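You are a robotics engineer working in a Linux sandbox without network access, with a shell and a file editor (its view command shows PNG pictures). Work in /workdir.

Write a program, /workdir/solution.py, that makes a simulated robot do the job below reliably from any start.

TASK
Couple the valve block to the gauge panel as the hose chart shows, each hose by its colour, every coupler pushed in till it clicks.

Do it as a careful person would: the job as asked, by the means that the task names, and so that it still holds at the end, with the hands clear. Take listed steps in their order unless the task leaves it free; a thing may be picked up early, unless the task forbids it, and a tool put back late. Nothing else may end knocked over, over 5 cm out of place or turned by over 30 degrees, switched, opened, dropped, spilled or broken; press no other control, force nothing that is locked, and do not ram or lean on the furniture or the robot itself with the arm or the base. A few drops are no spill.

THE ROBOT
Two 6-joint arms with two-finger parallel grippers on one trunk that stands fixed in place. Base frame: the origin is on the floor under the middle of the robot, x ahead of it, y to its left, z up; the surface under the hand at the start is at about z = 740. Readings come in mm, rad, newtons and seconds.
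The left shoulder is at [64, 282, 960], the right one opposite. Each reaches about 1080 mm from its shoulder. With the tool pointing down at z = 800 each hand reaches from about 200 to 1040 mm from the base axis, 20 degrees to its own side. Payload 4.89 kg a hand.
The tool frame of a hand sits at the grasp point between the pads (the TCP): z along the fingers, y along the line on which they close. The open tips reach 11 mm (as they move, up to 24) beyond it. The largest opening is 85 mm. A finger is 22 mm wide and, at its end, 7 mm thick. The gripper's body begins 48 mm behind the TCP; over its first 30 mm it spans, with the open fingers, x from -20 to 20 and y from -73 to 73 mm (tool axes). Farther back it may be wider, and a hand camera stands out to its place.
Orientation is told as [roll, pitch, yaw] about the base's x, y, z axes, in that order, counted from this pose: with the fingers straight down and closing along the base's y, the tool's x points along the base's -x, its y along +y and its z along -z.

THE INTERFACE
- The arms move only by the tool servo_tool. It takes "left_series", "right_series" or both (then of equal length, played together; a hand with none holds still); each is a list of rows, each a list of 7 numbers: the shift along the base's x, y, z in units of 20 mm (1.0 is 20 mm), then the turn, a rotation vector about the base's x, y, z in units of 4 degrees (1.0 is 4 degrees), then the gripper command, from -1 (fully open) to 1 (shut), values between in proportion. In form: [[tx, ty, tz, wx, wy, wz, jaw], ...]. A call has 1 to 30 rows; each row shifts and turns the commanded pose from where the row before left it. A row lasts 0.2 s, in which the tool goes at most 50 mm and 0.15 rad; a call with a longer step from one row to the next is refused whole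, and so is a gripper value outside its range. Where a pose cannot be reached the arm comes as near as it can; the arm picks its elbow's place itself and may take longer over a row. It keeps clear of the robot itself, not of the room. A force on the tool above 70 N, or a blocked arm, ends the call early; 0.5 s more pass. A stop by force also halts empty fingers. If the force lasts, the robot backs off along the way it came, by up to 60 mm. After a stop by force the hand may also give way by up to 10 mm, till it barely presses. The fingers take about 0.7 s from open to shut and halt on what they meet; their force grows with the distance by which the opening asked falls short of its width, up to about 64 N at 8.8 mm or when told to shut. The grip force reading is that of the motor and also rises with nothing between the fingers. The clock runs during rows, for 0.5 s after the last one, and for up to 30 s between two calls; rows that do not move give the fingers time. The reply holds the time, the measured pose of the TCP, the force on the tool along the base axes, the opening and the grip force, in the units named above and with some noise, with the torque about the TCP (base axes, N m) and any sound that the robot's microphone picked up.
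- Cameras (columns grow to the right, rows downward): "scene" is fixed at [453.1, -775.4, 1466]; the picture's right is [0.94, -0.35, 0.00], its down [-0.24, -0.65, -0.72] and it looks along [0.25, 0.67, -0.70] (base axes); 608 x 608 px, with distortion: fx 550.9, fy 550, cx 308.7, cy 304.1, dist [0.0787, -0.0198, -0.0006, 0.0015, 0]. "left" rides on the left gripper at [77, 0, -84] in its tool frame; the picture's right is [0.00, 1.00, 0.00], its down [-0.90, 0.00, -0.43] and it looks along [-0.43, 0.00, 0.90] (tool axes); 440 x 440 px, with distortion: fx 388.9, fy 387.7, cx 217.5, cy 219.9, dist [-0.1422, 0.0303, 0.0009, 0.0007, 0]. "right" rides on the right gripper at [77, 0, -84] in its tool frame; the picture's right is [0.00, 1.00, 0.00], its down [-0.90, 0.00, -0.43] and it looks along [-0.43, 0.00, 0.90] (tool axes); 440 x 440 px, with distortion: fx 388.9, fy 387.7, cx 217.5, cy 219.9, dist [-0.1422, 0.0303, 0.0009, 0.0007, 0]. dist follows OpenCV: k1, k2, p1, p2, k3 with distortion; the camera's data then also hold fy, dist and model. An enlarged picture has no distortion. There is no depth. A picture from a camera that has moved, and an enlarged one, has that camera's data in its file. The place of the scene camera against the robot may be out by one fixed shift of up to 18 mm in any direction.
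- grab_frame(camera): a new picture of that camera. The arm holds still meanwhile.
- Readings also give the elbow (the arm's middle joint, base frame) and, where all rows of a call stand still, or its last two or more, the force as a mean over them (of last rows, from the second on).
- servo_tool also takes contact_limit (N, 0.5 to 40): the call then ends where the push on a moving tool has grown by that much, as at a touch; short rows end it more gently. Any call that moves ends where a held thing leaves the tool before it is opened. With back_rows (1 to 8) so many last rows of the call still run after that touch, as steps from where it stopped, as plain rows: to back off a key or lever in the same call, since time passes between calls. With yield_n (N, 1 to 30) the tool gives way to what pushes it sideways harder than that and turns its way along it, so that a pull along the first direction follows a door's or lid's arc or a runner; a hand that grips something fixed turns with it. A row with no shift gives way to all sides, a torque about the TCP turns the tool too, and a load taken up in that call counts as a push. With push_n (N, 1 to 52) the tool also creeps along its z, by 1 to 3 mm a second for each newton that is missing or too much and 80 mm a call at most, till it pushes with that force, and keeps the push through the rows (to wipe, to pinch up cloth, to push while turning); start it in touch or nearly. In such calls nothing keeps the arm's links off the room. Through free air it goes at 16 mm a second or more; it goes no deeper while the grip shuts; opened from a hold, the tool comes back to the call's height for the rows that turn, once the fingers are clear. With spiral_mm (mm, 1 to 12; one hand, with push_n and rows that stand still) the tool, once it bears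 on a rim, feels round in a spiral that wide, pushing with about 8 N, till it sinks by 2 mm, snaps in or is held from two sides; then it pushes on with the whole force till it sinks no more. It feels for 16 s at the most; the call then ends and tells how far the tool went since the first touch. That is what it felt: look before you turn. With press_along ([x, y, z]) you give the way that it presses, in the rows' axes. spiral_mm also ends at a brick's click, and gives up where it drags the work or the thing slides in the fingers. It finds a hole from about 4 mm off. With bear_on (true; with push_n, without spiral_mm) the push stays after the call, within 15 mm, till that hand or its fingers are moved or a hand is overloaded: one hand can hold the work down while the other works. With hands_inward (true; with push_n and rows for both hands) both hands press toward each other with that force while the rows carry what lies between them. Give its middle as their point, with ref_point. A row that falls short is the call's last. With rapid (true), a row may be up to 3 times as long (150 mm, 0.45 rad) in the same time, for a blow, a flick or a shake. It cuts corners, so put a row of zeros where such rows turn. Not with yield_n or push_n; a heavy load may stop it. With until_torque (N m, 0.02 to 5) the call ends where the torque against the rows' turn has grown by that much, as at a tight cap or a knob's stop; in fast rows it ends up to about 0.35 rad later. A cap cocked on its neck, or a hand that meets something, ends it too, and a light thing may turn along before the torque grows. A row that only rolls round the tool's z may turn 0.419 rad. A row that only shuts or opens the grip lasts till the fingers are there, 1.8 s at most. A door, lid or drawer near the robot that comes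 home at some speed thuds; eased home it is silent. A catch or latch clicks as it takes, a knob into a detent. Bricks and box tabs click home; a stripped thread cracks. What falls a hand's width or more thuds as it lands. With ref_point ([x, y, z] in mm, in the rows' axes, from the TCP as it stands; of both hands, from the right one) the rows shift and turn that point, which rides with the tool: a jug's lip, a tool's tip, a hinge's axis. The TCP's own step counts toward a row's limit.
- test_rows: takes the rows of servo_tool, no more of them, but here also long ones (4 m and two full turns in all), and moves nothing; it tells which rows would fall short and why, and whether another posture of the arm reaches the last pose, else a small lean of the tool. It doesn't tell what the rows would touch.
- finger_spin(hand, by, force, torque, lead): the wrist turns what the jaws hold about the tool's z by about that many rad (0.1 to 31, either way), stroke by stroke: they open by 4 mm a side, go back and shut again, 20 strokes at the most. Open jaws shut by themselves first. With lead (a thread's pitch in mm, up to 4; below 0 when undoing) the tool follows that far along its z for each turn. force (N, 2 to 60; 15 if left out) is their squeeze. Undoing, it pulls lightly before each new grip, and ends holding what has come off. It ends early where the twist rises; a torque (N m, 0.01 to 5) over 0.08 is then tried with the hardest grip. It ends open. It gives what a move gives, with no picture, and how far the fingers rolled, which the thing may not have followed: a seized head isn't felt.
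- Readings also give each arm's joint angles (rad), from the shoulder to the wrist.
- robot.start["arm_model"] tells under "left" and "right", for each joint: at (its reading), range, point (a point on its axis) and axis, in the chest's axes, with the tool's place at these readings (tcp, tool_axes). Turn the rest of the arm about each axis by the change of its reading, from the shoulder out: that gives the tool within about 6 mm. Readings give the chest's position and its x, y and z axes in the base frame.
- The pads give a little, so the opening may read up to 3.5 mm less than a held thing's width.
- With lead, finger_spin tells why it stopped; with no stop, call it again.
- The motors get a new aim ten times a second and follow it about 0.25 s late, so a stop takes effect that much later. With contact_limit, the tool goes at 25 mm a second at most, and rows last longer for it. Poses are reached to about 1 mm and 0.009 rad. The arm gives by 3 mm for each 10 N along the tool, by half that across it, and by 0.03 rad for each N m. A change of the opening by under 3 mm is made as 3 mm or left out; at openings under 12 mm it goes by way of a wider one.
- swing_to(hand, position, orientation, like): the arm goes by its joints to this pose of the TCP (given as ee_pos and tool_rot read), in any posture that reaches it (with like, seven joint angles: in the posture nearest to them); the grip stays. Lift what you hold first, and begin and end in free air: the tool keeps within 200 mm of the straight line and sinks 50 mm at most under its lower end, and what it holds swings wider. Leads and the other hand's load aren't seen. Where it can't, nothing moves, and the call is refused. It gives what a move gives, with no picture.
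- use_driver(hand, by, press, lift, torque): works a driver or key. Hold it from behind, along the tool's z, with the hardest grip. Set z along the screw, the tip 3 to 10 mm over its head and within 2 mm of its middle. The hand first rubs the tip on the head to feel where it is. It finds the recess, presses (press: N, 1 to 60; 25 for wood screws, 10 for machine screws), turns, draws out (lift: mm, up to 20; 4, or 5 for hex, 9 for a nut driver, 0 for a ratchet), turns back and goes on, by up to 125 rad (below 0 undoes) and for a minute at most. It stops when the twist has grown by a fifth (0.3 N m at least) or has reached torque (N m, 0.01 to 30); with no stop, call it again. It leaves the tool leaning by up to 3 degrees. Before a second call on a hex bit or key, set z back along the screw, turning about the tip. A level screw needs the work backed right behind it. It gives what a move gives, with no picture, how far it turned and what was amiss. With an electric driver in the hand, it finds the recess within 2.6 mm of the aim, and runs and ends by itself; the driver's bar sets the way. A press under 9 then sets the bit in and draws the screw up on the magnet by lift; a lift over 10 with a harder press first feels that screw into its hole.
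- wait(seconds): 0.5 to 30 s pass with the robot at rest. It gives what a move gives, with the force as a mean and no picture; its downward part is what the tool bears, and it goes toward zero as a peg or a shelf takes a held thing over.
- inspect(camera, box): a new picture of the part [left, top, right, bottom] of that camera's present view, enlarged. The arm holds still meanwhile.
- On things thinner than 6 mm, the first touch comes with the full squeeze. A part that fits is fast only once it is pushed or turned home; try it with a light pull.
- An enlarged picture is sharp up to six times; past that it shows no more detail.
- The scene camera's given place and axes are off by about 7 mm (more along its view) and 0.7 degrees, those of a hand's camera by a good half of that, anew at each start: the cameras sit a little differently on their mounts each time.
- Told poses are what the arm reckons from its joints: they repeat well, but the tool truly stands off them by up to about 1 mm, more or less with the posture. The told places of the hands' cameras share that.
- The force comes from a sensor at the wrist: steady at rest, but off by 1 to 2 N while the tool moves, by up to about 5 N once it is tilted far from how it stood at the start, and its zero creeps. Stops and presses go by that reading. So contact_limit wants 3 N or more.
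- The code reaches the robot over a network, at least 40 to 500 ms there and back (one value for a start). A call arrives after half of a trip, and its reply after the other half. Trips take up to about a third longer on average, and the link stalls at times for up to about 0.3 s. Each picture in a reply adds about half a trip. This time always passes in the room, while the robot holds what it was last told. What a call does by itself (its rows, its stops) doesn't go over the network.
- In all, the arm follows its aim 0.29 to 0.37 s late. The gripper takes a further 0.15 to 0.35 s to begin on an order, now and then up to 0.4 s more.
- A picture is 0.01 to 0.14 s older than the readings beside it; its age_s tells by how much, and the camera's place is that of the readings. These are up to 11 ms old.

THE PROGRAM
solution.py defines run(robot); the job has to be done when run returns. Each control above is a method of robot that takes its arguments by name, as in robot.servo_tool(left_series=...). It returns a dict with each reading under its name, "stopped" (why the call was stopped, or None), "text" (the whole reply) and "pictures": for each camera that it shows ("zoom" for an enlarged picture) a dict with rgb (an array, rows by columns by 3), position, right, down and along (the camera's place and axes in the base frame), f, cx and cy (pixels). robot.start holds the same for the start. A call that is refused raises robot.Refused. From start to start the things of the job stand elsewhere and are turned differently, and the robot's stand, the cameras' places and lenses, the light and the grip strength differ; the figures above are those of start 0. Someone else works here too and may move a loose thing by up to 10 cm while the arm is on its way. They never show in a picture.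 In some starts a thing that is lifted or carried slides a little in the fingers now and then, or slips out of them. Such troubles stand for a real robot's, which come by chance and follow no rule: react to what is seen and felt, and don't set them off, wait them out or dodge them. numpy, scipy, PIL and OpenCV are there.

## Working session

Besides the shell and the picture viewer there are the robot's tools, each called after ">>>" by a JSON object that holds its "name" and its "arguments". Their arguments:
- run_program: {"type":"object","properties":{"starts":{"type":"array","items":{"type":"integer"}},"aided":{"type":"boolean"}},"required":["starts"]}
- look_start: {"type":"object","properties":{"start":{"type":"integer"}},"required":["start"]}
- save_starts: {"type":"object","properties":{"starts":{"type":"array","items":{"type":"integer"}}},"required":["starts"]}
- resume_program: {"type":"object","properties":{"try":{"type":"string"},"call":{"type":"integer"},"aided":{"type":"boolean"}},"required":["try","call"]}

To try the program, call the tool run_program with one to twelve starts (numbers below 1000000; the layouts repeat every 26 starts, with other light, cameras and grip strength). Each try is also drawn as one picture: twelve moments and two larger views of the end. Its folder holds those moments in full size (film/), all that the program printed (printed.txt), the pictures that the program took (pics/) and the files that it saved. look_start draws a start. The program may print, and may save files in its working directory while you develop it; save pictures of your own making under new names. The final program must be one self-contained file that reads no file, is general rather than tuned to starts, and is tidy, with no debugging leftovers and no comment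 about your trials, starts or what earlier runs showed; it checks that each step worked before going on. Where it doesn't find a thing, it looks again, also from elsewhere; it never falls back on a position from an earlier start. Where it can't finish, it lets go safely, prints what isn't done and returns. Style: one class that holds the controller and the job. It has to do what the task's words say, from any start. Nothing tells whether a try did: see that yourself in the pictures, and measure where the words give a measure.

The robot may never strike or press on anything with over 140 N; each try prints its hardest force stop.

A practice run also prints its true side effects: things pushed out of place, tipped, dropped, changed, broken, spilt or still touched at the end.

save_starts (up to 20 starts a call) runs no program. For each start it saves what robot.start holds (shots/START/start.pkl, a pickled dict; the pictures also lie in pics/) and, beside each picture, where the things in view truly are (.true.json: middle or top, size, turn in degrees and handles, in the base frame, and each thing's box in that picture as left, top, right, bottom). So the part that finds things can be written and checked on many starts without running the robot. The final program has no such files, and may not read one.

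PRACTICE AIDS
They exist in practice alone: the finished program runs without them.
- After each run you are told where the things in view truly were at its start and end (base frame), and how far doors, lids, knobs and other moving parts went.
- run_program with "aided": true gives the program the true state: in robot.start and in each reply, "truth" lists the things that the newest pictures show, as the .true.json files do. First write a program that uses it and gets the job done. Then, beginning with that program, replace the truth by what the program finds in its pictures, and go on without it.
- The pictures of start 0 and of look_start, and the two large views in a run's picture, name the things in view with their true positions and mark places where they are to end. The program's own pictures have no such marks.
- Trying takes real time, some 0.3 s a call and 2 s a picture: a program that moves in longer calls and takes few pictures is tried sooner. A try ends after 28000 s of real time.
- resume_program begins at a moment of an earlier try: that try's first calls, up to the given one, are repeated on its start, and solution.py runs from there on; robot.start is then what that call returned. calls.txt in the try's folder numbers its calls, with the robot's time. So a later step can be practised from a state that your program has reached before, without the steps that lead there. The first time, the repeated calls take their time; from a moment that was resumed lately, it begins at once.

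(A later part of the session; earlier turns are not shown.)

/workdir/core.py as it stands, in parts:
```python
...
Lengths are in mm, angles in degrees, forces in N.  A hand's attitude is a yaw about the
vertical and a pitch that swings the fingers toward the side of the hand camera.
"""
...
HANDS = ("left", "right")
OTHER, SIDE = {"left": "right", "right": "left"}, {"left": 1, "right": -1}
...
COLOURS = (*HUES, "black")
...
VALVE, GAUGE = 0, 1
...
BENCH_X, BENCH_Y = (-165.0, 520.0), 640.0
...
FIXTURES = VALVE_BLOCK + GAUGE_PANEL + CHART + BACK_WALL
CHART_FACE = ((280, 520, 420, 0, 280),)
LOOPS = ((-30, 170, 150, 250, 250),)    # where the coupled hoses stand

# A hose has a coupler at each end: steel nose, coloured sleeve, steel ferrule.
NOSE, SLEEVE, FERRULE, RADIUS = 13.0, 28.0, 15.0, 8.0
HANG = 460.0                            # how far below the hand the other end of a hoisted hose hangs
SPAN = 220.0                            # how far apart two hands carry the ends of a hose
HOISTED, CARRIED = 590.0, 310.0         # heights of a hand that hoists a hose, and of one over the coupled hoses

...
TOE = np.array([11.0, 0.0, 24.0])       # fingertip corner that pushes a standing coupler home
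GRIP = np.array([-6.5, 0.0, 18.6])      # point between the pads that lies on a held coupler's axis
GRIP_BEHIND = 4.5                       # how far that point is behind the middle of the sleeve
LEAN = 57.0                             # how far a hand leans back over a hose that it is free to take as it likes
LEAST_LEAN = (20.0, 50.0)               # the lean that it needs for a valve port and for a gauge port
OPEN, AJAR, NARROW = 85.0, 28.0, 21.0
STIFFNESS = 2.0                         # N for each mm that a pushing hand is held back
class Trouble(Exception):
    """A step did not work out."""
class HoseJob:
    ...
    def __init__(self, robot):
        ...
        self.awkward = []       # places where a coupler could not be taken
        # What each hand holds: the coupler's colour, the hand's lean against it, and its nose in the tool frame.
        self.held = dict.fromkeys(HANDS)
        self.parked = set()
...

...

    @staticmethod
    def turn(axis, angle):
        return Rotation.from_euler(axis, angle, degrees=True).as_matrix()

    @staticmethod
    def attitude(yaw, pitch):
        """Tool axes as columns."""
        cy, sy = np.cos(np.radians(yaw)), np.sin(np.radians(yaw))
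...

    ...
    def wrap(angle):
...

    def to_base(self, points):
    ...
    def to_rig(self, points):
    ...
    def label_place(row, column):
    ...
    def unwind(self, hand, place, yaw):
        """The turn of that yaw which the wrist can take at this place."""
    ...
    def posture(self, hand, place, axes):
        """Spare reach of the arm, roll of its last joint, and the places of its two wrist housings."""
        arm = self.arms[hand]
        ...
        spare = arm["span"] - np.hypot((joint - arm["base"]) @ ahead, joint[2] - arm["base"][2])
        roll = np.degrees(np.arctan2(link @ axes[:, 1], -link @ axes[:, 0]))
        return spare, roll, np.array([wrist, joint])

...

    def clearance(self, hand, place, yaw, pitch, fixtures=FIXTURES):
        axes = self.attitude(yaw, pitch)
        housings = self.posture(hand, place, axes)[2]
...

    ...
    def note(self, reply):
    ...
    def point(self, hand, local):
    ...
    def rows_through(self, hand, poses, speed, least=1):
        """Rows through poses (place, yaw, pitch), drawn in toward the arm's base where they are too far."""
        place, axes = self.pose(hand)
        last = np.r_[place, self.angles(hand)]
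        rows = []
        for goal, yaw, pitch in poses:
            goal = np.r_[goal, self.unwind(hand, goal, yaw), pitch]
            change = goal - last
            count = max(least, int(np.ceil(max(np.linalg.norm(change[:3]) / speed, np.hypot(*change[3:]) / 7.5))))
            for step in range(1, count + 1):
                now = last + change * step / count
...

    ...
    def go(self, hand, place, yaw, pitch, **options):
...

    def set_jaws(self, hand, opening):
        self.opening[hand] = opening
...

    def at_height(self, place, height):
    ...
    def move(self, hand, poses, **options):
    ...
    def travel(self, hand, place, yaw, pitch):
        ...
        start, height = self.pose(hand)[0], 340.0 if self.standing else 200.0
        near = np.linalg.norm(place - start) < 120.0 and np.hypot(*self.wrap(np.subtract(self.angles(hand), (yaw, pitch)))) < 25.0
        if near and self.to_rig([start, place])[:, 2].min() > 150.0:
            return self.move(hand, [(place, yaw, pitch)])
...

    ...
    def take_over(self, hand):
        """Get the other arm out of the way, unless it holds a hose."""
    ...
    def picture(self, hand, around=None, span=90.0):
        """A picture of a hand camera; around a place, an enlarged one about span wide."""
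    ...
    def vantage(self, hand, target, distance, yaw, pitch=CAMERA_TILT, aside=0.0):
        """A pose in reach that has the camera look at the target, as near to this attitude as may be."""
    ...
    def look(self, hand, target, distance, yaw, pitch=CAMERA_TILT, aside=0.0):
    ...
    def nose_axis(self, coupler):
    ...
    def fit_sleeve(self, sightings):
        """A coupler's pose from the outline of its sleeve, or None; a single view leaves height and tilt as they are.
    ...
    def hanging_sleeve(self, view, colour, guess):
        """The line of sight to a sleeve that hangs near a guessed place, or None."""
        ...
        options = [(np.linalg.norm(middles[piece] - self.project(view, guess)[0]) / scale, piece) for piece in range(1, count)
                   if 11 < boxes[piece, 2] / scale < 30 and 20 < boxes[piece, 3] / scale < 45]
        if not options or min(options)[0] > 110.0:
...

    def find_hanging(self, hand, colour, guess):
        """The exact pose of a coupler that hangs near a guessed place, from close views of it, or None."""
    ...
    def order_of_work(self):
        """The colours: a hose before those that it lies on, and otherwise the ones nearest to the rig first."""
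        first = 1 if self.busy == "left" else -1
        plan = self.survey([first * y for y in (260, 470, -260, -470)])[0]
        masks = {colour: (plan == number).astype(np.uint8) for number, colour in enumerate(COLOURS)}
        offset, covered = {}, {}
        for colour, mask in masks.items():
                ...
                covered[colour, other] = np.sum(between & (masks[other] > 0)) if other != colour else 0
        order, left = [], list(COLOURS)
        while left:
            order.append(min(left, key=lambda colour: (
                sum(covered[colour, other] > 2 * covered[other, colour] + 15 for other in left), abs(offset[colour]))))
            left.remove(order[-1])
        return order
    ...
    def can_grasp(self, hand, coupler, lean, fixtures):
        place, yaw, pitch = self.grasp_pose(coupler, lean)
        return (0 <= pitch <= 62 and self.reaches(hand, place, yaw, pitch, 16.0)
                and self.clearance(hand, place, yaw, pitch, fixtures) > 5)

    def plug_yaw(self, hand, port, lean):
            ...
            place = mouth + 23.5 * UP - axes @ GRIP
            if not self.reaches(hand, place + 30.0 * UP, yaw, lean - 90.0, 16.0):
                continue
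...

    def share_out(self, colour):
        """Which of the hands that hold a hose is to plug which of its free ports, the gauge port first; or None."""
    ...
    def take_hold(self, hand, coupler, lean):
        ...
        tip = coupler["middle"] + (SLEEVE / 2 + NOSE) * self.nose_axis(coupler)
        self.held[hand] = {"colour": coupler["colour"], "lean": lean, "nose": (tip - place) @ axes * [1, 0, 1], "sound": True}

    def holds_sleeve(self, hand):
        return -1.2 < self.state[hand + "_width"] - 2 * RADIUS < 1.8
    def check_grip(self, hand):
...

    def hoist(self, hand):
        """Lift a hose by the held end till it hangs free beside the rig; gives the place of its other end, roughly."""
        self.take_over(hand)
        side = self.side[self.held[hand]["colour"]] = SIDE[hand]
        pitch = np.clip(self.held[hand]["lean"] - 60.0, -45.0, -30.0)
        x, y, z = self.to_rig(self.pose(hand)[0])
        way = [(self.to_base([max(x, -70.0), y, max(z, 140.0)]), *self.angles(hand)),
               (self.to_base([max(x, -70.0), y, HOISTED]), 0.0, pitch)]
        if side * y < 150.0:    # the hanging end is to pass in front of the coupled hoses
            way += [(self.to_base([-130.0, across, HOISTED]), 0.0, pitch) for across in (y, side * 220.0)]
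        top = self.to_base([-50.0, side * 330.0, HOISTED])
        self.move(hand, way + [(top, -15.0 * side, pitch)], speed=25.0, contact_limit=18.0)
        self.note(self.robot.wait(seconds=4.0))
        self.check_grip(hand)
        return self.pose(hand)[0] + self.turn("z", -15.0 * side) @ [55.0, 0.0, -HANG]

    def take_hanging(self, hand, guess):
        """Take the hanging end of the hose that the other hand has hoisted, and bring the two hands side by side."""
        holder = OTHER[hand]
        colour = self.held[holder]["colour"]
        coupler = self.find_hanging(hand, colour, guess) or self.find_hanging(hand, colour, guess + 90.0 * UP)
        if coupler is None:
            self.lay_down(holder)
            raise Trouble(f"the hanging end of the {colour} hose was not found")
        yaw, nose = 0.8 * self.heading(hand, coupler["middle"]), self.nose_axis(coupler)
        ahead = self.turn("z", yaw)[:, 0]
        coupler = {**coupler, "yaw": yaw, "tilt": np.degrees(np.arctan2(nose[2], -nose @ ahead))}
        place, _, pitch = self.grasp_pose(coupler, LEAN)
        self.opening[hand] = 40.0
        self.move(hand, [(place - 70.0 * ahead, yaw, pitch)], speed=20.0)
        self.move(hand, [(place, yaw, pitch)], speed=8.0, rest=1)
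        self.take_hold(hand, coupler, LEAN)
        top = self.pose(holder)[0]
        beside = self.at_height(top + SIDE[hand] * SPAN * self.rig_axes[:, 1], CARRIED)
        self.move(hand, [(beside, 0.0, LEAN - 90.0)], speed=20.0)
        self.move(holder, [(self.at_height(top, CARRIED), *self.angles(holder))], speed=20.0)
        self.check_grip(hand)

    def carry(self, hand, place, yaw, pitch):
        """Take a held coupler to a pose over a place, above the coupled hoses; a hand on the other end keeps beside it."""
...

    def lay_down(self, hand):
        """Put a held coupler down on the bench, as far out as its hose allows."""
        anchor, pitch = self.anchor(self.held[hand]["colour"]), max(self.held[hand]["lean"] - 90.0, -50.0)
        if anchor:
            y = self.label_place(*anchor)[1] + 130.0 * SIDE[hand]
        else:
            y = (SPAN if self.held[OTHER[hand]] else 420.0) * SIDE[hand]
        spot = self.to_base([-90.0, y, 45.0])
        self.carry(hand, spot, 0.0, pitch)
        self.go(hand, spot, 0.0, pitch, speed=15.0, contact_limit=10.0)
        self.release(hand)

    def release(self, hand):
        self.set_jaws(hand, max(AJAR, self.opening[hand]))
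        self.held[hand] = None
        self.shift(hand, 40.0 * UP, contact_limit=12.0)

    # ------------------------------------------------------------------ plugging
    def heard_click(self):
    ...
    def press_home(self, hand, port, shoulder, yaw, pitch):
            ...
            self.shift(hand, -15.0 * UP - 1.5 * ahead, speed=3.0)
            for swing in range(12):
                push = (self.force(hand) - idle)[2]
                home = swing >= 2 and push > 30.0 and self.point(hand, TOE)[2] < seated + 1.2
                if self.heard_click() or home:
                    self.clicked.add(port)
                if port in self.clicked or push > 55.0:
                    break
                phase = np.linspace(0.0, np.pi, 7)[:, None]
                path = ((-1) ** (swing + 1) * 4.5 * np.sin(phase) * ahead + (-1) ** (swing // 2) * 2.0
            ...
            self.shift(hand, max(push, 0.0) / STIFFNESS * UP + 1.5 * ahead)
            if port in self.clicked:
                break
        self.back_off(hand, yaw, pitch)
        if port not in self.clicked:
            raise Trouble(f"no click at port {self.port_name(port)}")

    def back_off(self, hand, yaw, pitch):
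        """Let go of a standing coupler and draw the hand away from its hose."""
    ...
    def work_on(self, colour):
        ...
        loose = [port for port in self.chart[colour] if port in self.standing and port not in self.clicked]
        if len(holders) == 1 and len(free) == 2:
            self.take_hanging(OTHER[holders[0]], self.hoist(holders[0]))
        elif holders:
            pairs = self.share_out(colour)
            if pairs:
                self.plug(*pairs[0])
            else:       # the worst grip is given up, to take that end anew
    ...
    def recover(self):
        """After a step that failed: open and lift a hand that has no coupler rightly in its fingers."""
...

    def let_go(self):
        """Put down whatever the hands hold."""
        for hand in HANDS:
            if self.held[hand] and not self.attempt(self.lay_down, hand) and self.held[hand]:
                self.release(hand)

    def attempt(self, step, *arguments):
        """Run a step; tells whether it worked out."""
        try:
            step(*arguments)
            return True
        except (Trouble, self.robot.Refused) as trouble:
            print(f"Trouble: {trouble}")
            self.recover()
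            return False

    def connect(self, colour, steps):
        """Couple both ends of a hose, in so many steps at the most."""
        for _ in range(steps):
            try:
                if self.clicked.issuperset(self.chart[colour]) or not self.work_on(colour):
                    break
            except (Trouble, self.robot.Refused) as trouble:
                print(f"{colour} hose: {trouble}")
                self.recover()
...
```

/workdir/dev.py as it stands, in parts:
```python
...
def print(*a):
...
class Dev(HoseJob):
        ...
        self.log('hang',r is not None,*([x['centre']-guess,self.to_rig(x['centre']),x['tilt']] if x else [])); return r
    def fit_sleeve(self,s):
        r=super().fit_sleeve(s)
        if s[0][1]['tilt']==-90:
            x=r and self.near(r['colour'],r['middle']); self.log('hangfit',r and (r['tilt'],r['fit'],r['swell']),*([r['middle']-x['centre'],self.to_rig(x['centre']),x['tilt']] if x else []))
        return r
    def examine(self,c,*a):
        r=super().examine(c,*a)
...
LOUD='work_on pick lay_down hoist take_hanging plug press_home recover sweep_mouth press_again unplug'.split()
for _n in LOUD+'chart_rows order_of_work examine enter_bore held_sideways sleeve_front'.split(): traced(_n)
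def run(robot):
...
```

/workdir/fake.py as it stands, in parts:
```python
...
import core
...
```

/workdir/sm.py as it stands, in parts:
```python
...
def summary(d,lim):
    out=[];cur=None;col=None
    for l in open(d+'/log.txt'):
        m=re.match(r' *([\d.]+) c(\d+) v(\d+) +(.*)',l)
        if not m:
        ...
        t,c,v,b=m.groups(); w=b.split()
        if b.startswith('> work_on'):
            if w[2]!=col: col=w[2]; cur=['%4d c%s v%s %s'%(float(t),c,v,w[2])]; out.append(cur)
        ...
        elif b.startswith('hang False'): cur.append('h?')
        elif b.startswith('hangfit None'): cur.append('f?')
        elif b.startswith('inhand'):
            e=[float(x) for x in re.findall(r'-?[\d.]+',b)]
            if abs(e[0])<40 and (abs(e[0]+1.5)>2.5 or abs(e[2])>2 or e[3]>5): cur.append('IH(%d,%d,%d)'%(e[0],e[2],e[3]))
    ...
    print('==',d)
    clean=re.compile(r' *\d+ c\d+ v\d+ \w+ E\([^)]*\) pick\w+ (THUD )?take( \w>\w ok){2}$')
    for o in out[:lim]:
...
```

```bash
cd /workdir && cp core.py core_v4a.py && cat > ed5.py <<'E'
import re
s=open('core.py').read()
def rep(a,b,n=1):
    global s
    assert s.count(a)==n,(s.count(a),a)
    s=s.replace(a,b)
def method(name,new):
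    global s
    m=re.search(r'    def %s\(self.*?(?=\n    (def |@static|# ---)|\n\n\ndef run)'%name,s,re.S)
    s=s[:m.start()]+new.strip('\n')+'\n'+s[m.end():]
rep('''vertical and a pitch that swings the fingers toward the side of the hand camera.''','''vertical, a pitch that swings the fingers toward the side of the hand camera, and seldom a roll.''')
rep('''    @staticmethod
    def attitude(yaw, pitch):
        """Tool axes as columns."""
        cy, sy = np.cos(np.radians(yaw)), np.sin(np.radians(yaw))
        cp, sp = np.cos(np.radians(pitch)), np.sin(np.radians(pitch))
        return np.array([[-cy * cp, -sy, -cy * sp], [-sy * cp, cy, -sy * sp], [sp, 0.0, -cp]])
''','''    @staticmethod
    def attitude(yaw, pitch, roll=0.0):
        """Tool axes as columns."""
        angles = np.radians([yaw, pitch, roll])
        (cy, cp, cr), (sy, sp, sr) = np.cos(angles), np.sin(angles)
        return np.array([[cy, -sy * cr, sy * sr], [sy, cy * cr, -cy * sr], [0, sr, cr]]) @ [[-cp, 0, -sp], [0, 1, 0], [sp, 0, -cp]]
''')
method('reaches','''
    def reaches(self, hand, place, *angles, margin=16.0):
        spare, twist, _ = self.posture(hand, place, self.attitude(*angles))
        return spare > margin and abs(twist) < 160.0 and abs(self.wrap(angles[0] - self.heading(hand, place))) < 160.0
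''')
rep('''"""Spare reach of the arm, roll of its last joint,''','''"""Spare reach of the arm, twist of its last joint,''')
rep('''        roll = np.degrees(np.arctan2(link @ axes[:, 1], -link @ axes[:, 0]))
        return spare, roll,''','''        twist = np.degrees(np.arctan2(link @ axes[:, 1], -link @ axes[:, 0]))
        return spare, twist,''')
rep('''    def clearance(self, hand, place, yaw, pitch, fixtures=FIXTURES):
        axes = self.attitude(yaw, pitch)''','''    def clearance(self, hand, place, *angles, fixtures=FIXTURES):
        axes = self.attitude(*angles)''')
rep('''self.reaches(hand, place, yaw, pitch, 16.0)
                and self.clearance(hand, place, yaw, pitch, fixtures) > 5)''','''self.reaches(hand, place, yaw, pitch)
                and self.clearance(hand, place, yaw, pitch, fixtures=fixtures) > 5)''')
rep("yaw, lean - 90.0, 16.0):","yaw, lean - 90.0):")
rep('''        """Rows through poses (place, yaw, pitch), drawn in''','''        """Rows through poses (place, yaw, pitch and maybe roll), drawn in''')
rep('''        last = np.r_[place, self.angles(hand)]
        rows = []
        for goal, yaw, pitch in poses:
            goal = np.r_[goal, self.unwind(hand, goal, yaw), pitch]
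            change = goal - last
            count = max(least, int(np.ceil(max(np.linalg.norm(change[:3]) / speed, np.hypot(*change[3:]) / 7.5))))
''','''        last = np.r_[place, self.angles(hand), np.degrees(np.arcsin(axes[2, 1]))]
        rows = []
        for goal, yaw, *tilts in poses:
            goal = np.r_[goal, self.unwind(hand, goal, yaw), tilts, 0.0][:6]
            change = goal - last
            count = max(least, int(np.ceil(max(np.linalg.norm(change[:3]) / speed, np.linalg.norm(change[3:]) / 7.5))))
''')
rep('''        near = np.linalg.norm(place - start) < 120.0 and np.hypot(*self.wrap(np.subtract(self.angles(hand), (yaw, pitch)))) < 25.0
''','''        near = np.linalg.norm(place - start) < 160.0 and np.hypot(*self.wrap(np.subtract(self.angles(hand), (yaw, pitch)))) < 60.0
''')
rep('''HOISTED, CARRIED = 590.0, 310.0 ''','''HOISTED, CARRIED = 620.0, 310.0 ''')
rep('''LOOPS = ((-30, 170, 150, 250, 250),)    # where the coupled hoses stand
''','''LOOPS = ((-30, 170, 150, 250, 250),)    # where the coupled hoses stand
LITTER = ((*BENCH_X, BENCH_Y, 30, 30),)  # where the loose ones lie
''')
rep('''OPEN, AJAR, NARROW =''','''TWISTS = (-35.0, -100.0, 20.0)          # yaws of the left hand in its tries to present the hanging end of a hose
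OPEN, AJAR, NARROW =''')
rep('''        # What each hand holds: the coupler's colour, the hand's lean against it, and its nose in the tool frame.
''','''        # What each hand holds: the coupler's colour, the hand's lean against it, its nose in the tool frame,
        # whether the grip is still trusted, and how often the hose has been hoisted by it.
''')
rep('''        self.held[hand] = {"colour": coupler["colour"], "lean": lean, "nose": (tip - place) @ axes * [1, 0, 1], "sound": True}
''','''        self.held[hand] = {"colour": coupler["colour"], "lean": lean, "nose": (tip - place) @ axes * [1, 0, 1],
                           "sound": True, "hoists": 0}
''')
rep('''if 11 < boxes[piece, 2] / scale < 30 and 20 < boxes[piece, 3] / scale < 45]''','''if 11 < boxes[piece, 2:4].min() / scale and 16 < boxes[piece, 2:4].max() / scale < 45]''')
method('find_hanging','''
    def await_rest(self, whole, colour, guess):
        """Wait till a hanging sleeve has stopped swinging, or for a minute."""
        for _ in range(10):
            rays = []
            while len(rays) < 3:
                rays.append(self.hanging_sleeve(self.picture(whole["hand"], (whole, guess), 130.0), colour, guess))
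                if rays[-1] is None or np.linalg.norm(rays[-1] - rays[0]) > 0.004:
                    break
                self.pause(0.5)
            else:
                return
            self.pause(5.0)

    def find_hanging(self, hand, colour, guess):
        """The exact pose of a coupler that hangs near a guessed place, from close views of it, or None."""
        heading, sightings = self.heading(hand, guess), []
        for aside in (25.0, -25.0, 0.0, -50.0):
            whole = self.look(hand, guess, 260.0, heading + SIDE[hand] * aside, -30.0)
            ray = self.hanging_sleeve(whole, colour, guess) if whole else None
            if ray is None:
                continue
            guess = whole["origin"] + ray * ((guess - whole["origin"]) @ ray)
            if not sightings:
                self.await_rest(whole, colour, guess)
            zoom = self.picture(hand, (whole, guess))
            ray = self.hanging_sleeve(zoom, colour, guess)
            if ray is None:
                continue
            for other_zoom, other_ray in sightings:
                ranges, miss = np.linalg.lstsq(np.c_[ray, -other_ray], other_zoom["origin"] - zoom["origin"], rcond=None)[:2]
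                if ray @ other_ray < 0.96 and miss[0] < 25.0:
                    coupler = self.fit_hanging((other_zoom, zoom), colour, zoom["origin"] + ranges[0] * ray)
                    if coupler:
                        return coupler
            sightings.append((zoom, ray))
        return None

    def fit_hanging(self, views, colour, middle):
        """The pose of a coupler that two views show near this place; a bent hose may hold it aslant."""
        for yaw, tilt in ((0.0, -90.0), *itertools.product(range(0, 360, 60), [-55.0])):
            coupler = {"colour": colour, "middle": middle, "yaw": yaw, "tilt": tilt}
            for _ in range(2):
                coupler = coupler and self.fit_sleeve([(view, coupler) for view in views])
            if coupler and coupler["tilt"] < -25.0:
                return coupler
        return None
''')
rep('''    def set_jaws(self, hand, opening):''','''    def pause(self, seconds):
        self.note(self.robot.wait(seconds=seconds))

    def set_jaws(self, hand, opening):''')
rep('''        """The colours: a hose before those that it lies on, and otherwise the ones nearest to the rig first."""
''','''        """The colours: a hose before those that it lies on, and otherwise the ones nearest to the rig first.

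        A hose that goes to the far end of the valve block will sag over the last gauge port there, so it waits for that one.
        """
''')
rep('''        order, left = [], list(COLOURS)
        while left:
            order.append(min(left, key=lambda colour: (
                sum(covered[colour, other] > 2 * covered[other, colour] + 15 for other in left), abs(offset[colour]))))
''','''        far = {colour: 5 if self.side[colour] > 0 else 0 for colour in COLOURS}
        order, left = [], list(COLOURS)
        while left:
            order.append(min(left, key=lambda colour: (
                sum(covered[colour, other] > 2 * covered[other, colour] + 15 for other in left),
                any(self.chart[colour][VALVE_END][1] == self.chart[other][GAUGE_END][1] == far[colour]
                    for other in left if other != colour), abs(offset[colour]))))
'''.replace('VALVE_END','1').replace('GAUGE_END','0'))
rep('''    def share_out(self, colour):''','''    def hanging_place(self, hand):
        """A place beside the rig, on this hand's side, where the other hand reaches a hanging coupler with ease."""
        for x, y in ((0.0, 300.0), (-25.0, 285.0), (-50.0, 270.0), (-70.0, 245.0), (-90.0, 220.0)):
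            place = self.to_base([x, SIDE[hand] * y, HOISTED - HANG])
            if self.reaches(OTHER[hand], place, self.heading(OTHER[hand], place), LEAN - 90.0, margin=60.0):
                break
        return place

    def hanging_grasp(self, hand, coupler):
        """The best pose and lean for taking a hanging coupler, with the hand clear of the hose above it; or None."""
        nose, ways = self.nose_axis(coupler), [(np.inf, None)]
        grip = coupler["middle"] - GRIP_BEHIND * nose
        for off, lean in itertools.product(range(-70, 71, 10), (LEAN, LEAST_LEAN[GAUGE])):
            yaw = 0.8 * self.heading(hand, grip) + off
            x, y, z = nose @ self.turn("z", yaw)
            pitch, roll = lean - np.degrees(np.arccos(-x)), np.degrees(np.arctan2(y, -z))
            pose = grip - self.attitude(yaw, pitch, roll) @ GRIP, yaw, pitch, roll
            if (-80.0 < pitch < -26.0 and self.reaches(hand, *pose)
                    and self.clearance(hand, *pose, fixtures=FIXTURES + LOOPS + LITTER) > 10.0):
                ways.append((abs(off) + abs(roll) + 4.0 * (LEAN - lean), (pose, lean)))
        return min(ways, key=lambda way: way[0])[1]

    def share_out(self, colour):''')
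method('hoist','''
    def hoist(self, hand):
        """Lift a hose by the held end till it hangs free beside the rig; gives the place of its other end, roughly."""
        self.take_over(hand)
        held, side = self.held[hand], SIDE[hand]
        yaw, pitch = side * TWISTS[held["hoists"]], np.clip(held["lean"] - 60.0, -45.0, -30.0)
        self.side[held["colour"]], held["hoists"] = side, held["hoists"] + 1
        x, y, z = self.to_rig(self.pose(hand)[0])
        high = HOISTED + 140.0      # where a hose that is looped round this one drops off
        way = [(self.to_base([max(x, -70.0), y, max(z, 140.0)]), *self.angles(hand)),
               (self.to_base([max(x, -70.0), y, high]), 0.0, -40.0)]
        if side * y < 150.0:        # the hanging end is to pass in front of the coupled hoses
            way += [(self.to_base([-130.0, across, high]), 0.0, -40.0) for across in (y, side * 220.0)]
        end = self.hanging_place(hand)
        top = end + self.turn("z", yaw) @ [held["lean"] - 105.0, 0.0, HANG]
        self.move(hand, way + [(self.at_height(top, high), yaw, -40.0)], speed=25.0, contact_limit=18.0)
        self.move(hand, [(top, yaw, pitch)], speed=15.0)
        self.check_grip(hand)
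        return end
''')
method('take_hanging','''
    def take_hanging(self, hand, guess):
        """Take the hanging end of the hose that the other hand has hoisted, and bring the two hands side by side."""
        holder = OTHER[hand]
        colour = self.held[holder]["colour"]
        coupler = self.find_hanging(hand, colour, guess)
        self.check_grip(holder)
        way = coupler and self.hanging_grasp(hand, coupler)
        if not way:
            raise Trouble(f"the hanging end of the {colour} hose was not {'within reach' if coupler else 'found'}")
        (place, *angles), lean = way
        before = place - 70.0 * self.turn("z", angles[0])[:, 0]
        self.opening[hand] = 40.0
        self.move(hand, [(before - 40.0 * self.turn("z", angles[0])[:, 0], *angles), (before, *angles)], speed=20.0)
        self.move(hand, [(place, *angles)], speed=8.0, rest=1)
        self.take_hold(hand, coupler, lean)
        self.check_grip(holder)
        top = self.pose(holder)[0]
        beside = self.at_height(top + SIDE[hand] * SPAN * self.rig_axes[:, 1], CARRIED)
        self.move(hand, [(beside, 0.0, lean - 90.0)], speed=20.0)
        self.move(holder, [(self.at_height(top, CARRIED), -25.0 * SIDE[holder], self.angles(holder)[1])], speed=20.0)
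        self.check_grip(hand)
''')
method('lay_down','''
    def lay_down(self, hand):
        """Put a held coupler down on the bench, as far out as its hose allows."""
        anchor, pitch = self.anchor(self.held[hand]["colour"]), max(self.held[hand]["lean"] - 90.0, -50.0)
        if anchor:
            y = self.label_place(*anchor)[1] + 130.0 * SIDE[hand]
        else:
            y = (SPAN if self.held[OTHER[hand]] else 400.0) * SIDE[hand]
        spot = self.to_base([-90.0, y, 45.0])
        if self.to_rig(self.pose(hand)[0])[2] > HOISTED - 30.0:     # a hanging hose is drawn out, so that it does not kink
            self.take_over(hand)
            self.move(hand, [(self.to_base([160.0, y, HOISTED - 30.0]), 0.0, -30.0),
                             (self.to_base([-60.0, y, CARRIED]), 0.0, -30.0)], speed=20.0)
        self.carry(hand, spot, 0.0, pitch)
        self.go(hand, spot, 0.0, pitch, speed=15.0, contact_limit=10.0)
        self.release(hand)
''')
rep('''                home = swing >= 2 and push > 30.0 and self.point(hand, TOE)[2] < seated + 1.2
                if self.heard_click() or home:
                    self.clicked.add(port)
                if port in self.clicked or push > 55.0:
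                    break
''','''                if port in self.clicked:
                    break
                if self.heard_click() or (push > 46.0 and self.point(hand, TOE)[2] < seated + 0.8):
                    self.clicked.add(port)
                if push > (35.0 if port in self.clicked else 55.0):
                    break
''')
rep("for swing in range(12):","for swing in range(14):")
rep('''        if len(holders) == 1 and len(free) == 2:
            self.take_hanging(OTHER[holders[0]], self.hoist(holders[0]))
''','''        if len(holders) == 1 and len(free) == 2:
            if self.held[holders[0]]["hoists"] < len(TWISTS):
                self.take_hanging(OTHER[holders[0]], self.hoist(holders[0]))
            else:
                self.lay_down(holders[0])
''')
method('let_go','''
    def let_go(self):
        """Put down whatever the hands hold."""
        for hand, step in itertools.product(HANDS, (self.lay_down, self.release)):
            if self.held[hand]:
                self.attempt(step, hand)
''')
method('attempt','''
    def attempt(self, step, *arguments):
        """What a step gives, or None if it ran into trouble."""
        try:
            return step(*arguments)
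        except (Trouble, self.robot.Refused) as trouble:
            print(f"Trouble: {trouble}")
            self.recover()
            return None
''')
method('connect','''
    def connect(self, colour, steps):
        """Couple both ends of a hose, in so many steps at the most."""
        for _ in range(steps):
            if self.clicked.issuperset(self.chart[colour]) or self.attempt(self.work_on, colour) is False:
                break
        self.let_go()
''')
open('core.py','w').write(s)
E
python ed5.py && python - <<'E'
from fake import *
import itertools
j=job(0)
for ox,oy in itertools.product((648,698,748),(-130,-30,70)):
    j.origin=np.array([ox,oy,741.]); out=[]
    for h in core.HANDS:
        e=j.hanging_place(h); o=core.OTHER[h]
        sp=j.posture(o,e,j.attitude(j.heading(o,e),-33))[0]
        ok=[]
        for tilt in (-70,-55):
            ok.append(sum(j.hanging_grasp(o,{'middle':e,'yaw':y,'tilt':tilt}) is not None for y in range(0,360,30)))
        hs=[]
        for t in core.TWISTS:
            yaw=core.SIDE[h]*t; top=e+j.turn('z',yaw)@[-70,0,460]
            hs+=[round(j.posture(h,top,j.attitude(yaw,-30))[0]),round(j.posture(h,top+[0,0,140],j.attitude(yaw,-40))[0])]
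        vs=[j.vantage(o,e,260,j.heading(o,e)+core.SIDE[o]*a,-30) for a in (25,-25)]
        out.append('%s %s sp%d %s %s %s'%(h[0],j.to_rig(e).round()[:2],sp,ok,hs,[(round(v[1]),v[2]) for v in vs]))
    print(ox,oy,' | '.join(out))
E
```

```text
648 -130 l [  0. 300.] sp206 [12, 10] [154, 76, 8, -97, 116, 35] [(20, -30), (70, -30)] | r [ -70. -245.] sp89 [9, 7] [180, 82, 26, -95, 205, 117] [(-32, -30), (-82, -30)]
648 -30 l [  0. 300.] sp132 [11, 8] [160, 77, 2, -109, 150, 68] [(25, -30), (75, -30)] | r [   0. -300.] sp85 [10, 7] [157, 71, -6, -120, 165, 83] [(-27, -30), (-77, -30)]
648 70 l [-25. 285.] sp80 [10, 7] [166, 75, 5, -112, 182, 98] [(29, -30), (79, -30)] | r [   0. -300.] sp162 [11, 9] [159, 78, 6, -104, 138, 56] [(-23, -30), (-73, -30)]
698 -130 l [  0. 300.] sp170 [12, 8] [127, 53, -24, -126, 91, 15] [(18, -30), (68, -30)] | r [ -70. -245.] sp61 [9, 7] [161, 69, -3, -120, 183, 99] [(-29, -30), (-79, -30)]
698 -30 l [  0. 300.] sp98 [11, 8] [134, 56, -30, -137, 125, 47] [(22, -30), (72, -30)] | r [ -25. -285.] sp81 [10, 7] [146, 63, -20, -131, 149, 69] [(-25, -30), (-75, -30)]
698 70 l [-50. 270.] sp77 [10, 7] [156, 69, -8, -122, 167, 85] [(27, -30), (77, -30)] | r [   0. -300.] sp127 [11, 9] [132, 56, -27, -132, 113, 35] [(-21, -30), (-71, -30)]
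748 -130 l [  0. 300.] sp132 [11, 8] [97, 28, -59, -157, 64, -8] [(16, -30), (66, -30)] | r [ -90. -220.] sp63 [9, 8] [150, 64, -16, -130, 164, 83] [(-27, -30), (-77, -30)]
748 -30 l [  0. 300.] sp64 [10, 8] [105, 31, -64, -167, 97, 23] [(20, -30), (70, -30)] | r [ -50. -270.] sp76 [10, 7] [133, 54, -34, -143, 132, 55] [(-23, -30), (-73, -30)]
748 70 l [-70. 245.] sp78 [9, 7] [143, 61, -22, -134, 147, 67] [(25, -30), (75, -30)] | r [   0. -300.] sp91 [11, 8] [103, 31, -61, -162, 85, 12] [(-18, -30), (-68, -30)]
```

```bash
cd /workdir && python - <<'E'
from fake import *
j=job(0)
for ox,oy,h in ((748,-130,'left'),(748,-30,'left'),(648,70,'left'),(748,70,'right')):
    j.origin=np.array([ox,oy,741.]); e=j.hanging_place(h)
    for pitch in (-30,-45,-60):
        r=[]
        for t in range(-100,101,20):
            yaw=core.SIDE[h]*t; top=e+j.turn('z',yaw)@[-70,0,460]
            r.append(round(j.posture(h,top,j.attitude(yaw,pitch))[0]))
        print(ox,oy,h,pitch,r)
E
```

```text
748 -130 left -30 [-59, 2, 55, 92, 105, 96, 64, 16, -43, -104, -159]
748 -130 left -45 [-50, 35, 109, 158, 175, 161, 120, 57, -23, -107, -181]
748 -130 left -60 [-46, 66, 166, 221, 238, 220, 172, 101, 0, -112, -200]
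748 -30 left -30 [-64, -3, 53, 97, 120, 120, 97, 55, -1, -61, -119]
748 -30 left -45 [-64, 19, 99, 160, 189, 187, 157, 102, 28, -56, -134]
748 -30 left -60 [-66, 37, 148, 223, 255, 250, 212, 150, 62, -51, -148]
648 70 left -30 [5, 57, 110, 156, 187, 196, 182, 148, 99, 44, -11]
648 70 left -45 [-2, 68, 142, 210, 254, 265, 246, 201, 134, 55, -19]
648 70 left -60 [-6, 75, 169, 267, 325, 335, 308, 255, 174, 67, -28]
748 70 right -30 [-61, 0, 55, 96, 116, 111, 85, 40, -17, -78, -134]
748 70 right -45 [-58, 26, 105, 161, 185, 178, 143, 86, 9, -76, -152]
748 70 right -60 [-57, 50, 158, 224, 250, 239, 197, 132, 38, -75, -168]
```

```bash
cd /workdir && python - <<'E'
s=open('core.py').read()
def rep(a,b,n=1):
    global s
    assert s.count(a)==n,(s.count(a),a)
    s=s.replace(a,b)
rep("TWISTS = (-35.0, -100.0, 20.0)  ","TWISTS = (-20.0, -70.0, 40.0)   ")
rep("[(self.at_height(top, high), yaw, -40.0)]","[(self.at_height(top, high), side * TWISTS[0], -40.0)]")
open('core.py','w').write(s)
d=open('dev.py').read()
d=d.replace('''    def fit_sleeve(self,s):
        r=super().fit_sleeve(s)
        if s[0][1]['tilt']==-90:
            x=r and self.near(r['colour'],r['middle']); self.log('hangfit',r and (r['tilt'],r['fit'],r['swell']),*([r['middle']-x['centre'],self.to_rig(x['centre']),x['tilt']] if x else []))
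        return r
''','''    def fit_hanging(self,*a):
        r=super().fit_hanging(*a)
        x=r and self.near(r['colour'],r['middle']); self.log('hangfit',r and (r['tilt'],r['yaw'],r['fit'],r['swell']),*([r['middle']-x['centre'],self.to_rig(x['centre']),x['tilt']] if x else []))
        return r
    def pause(self,s):
        if s>2: self.log('swinging')
        super().pause(s)
''').replace("'chart_rows order_of_work","'hanging_grasp chart_rows order_of_work")
open('dev.py','w').write(d)
m=open('sm.py').read()
m=m.replace("        elif b.startswith('hangfit None')","        elif b.startswith('swinging'): cur.append('~')\n        elif b.startswith('hangfit (') and float(w[1][1:])>-78: cur.append('T%d'%(90+float(w[1][1:])))\n        elif b.startswith('hangfit None')")
m=m.replace("(THUD )?take(","(THUD )?take( ~)*(")
open('sm.py','w').write(m)
E
cat > t13.py <<'E'
# offline: refit hanging couplers of run 022 with the new code
from fake import *
import glob,re,time
for d in sorted(glob.glob('runs/022_start*')):
    j=job(int(d.split('start')[1])%26); col=None; seq=[]; seen=set()
    for l in open(d+'/log.txt'):
        m=re.match(r' *([\d.]+) c(\d+) v(\d+) +(.*)',l)
        if not m: continue
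        t,c,v,b=m.groups(); w=b.split(); v=int(v)
        if b.startswith('> work_on'): col=w[2]; seq=[]
        if b.startswith('hang True'):
            n=[float(x) for x in re.findall(r'-?[\d.]+',b)]; seq.append((v,n))
            if len(seq)==2 and len(n)>6 and n[6]>6 and abs(n[2])<60 and (col,n[6]//3) not in seen:
                seen.add((col,n[6]//3))
                z=[load(j,f'{d}/v{k:03d}.pkl') for k,_ in seq]; tr=j.to_base(n[3:6]); rays=[j.hanging_sleeve(x,col,tr) for x in z]
                if any(r is None for r in rays): print(d,v,col,n[6],'noblob'); continue
                rg,miss=np.linalg.lstsq(np.c_[rays[1],-rays[0]],z[0]['origin']-z[1]['origin'],rcond=None)[:2]
                t0=time.time(); r=j.fit_hanging(z,col,z[1]['origin']+rg[0]*rays[1])
                print(d[9:],v,col,'true',n[6],'moved',np.round(np.linalg.norm(np.subtract(n[3:6],seq[0][1][3:6])),1),'miss',miss.round(1),r and (round(90+r['tilt']),(r['middle']-tr).round(1),round(r['fit'],2)),r and j.hanging_grasp(z[0]['hand'],r) and np.round(j.hanging_grasp(z[0]['hand'],r)[0][1:]),round(time.time()-t0,1))
E
python t13.py
```

```text
start27 45 yellow true 21.0 moved 0.0 miss [0.] (21, array([ 0.4,  0.5, -1.7]), np.float64(0.84)) None 0.5
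start27 193 black true 28.0 moved 8.2 miss [6.2] (33, array([ 4.8, -3.8, -5.3]), np.float64(0.87)) None 0.5
start28 87 yellow true 17.0 moved 0.0 miss [0.1] (18, array([ 0.1, -0.2, -1.5]), np.float64(0.68)) [ 37. -49.  -9.] 0.4
start30 165 orange true 22.0 moved 0.0 miss [0.] (22, array([ 1.3, -0.2, -1.2]), np.float64(0.8)) None 0.4
start31 98 yellow true 9.0 moved 20.0 miss [226.3] None None 1.2
start33 121 green true 22.0 moved 1.0 miss [2.1] (22, array([-1. , -0.6, -1.8]), np.float64(0.7)) [-35. -34.  22.] 0.4
start35 28 yellow true 7.0 moved 0.0 miss [0.] (7, array([-1.2,  0.2, -2.2]), np.float64(0.77)) [ 32. -28.  -5.] 0.4
start39 86 black true 30.0 moved 0.0 miss [2.5] (31, array([ 3.2, -0.8, -1.3]), np.float64(0.98)) [ 38. -55. -22.] 0.4
start39 112 black true 35.0 moved 0.0 miss [1.6] (35, array([ 2.6, -1.4, -0.7]), np.float64(1.1)) [ 37. -29. -33.] 0.3
start41 28 orange true 8.0 moved 0.0 miss [0.1] (7, array([ 0.1, -0.8, -1.6]), np.float64(0.77)) [-39. -29.   6.] 0.3
start41 118 yellow true 37.0 moved 0.0 miss [3.] (37, array([ 1.1,  1.6, -1. ]), np.float64(0.67)) [ 39. -62. -23.] 0.4
start41 137 yellow true 53.0 moved 0.0 miss [0.9] (52, array([ 0.5,  2.1, -0.9]), np.float64(0.63)) [  8. -76.  33.] 1.4
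start41 171 yellow true 39.0 moved 0.0 miss [0.] (36, array([ 1.2, -1. ,  0.8]), np.float64(0.7)) [ 39. -69.  -7.] 0.4
start47 41 yellow true 13.0 moved 0.0 miss [0.5] (13, array([-0. ,  0.1, -1.8]), np.float64(0.77)) [ 39. -36. -12.] 0.3
start47 45 yellow true 23.0 moved 0.0 miss [0.] (23, array([-1. , -0. , -0.8]), np.float64(0.85)) None 0.3
start47 164 yellow true 35.0 moved 0.0 miss [0.1] (36, array([-0.2,  0.9, -0.3]), np.float64(0.82)) [-40. -30.  35.] 0.3
```

```bash
cd /workdir && cat core.py dev.py > solution.py && python -c "import solution"
```

```text
(no output)
```

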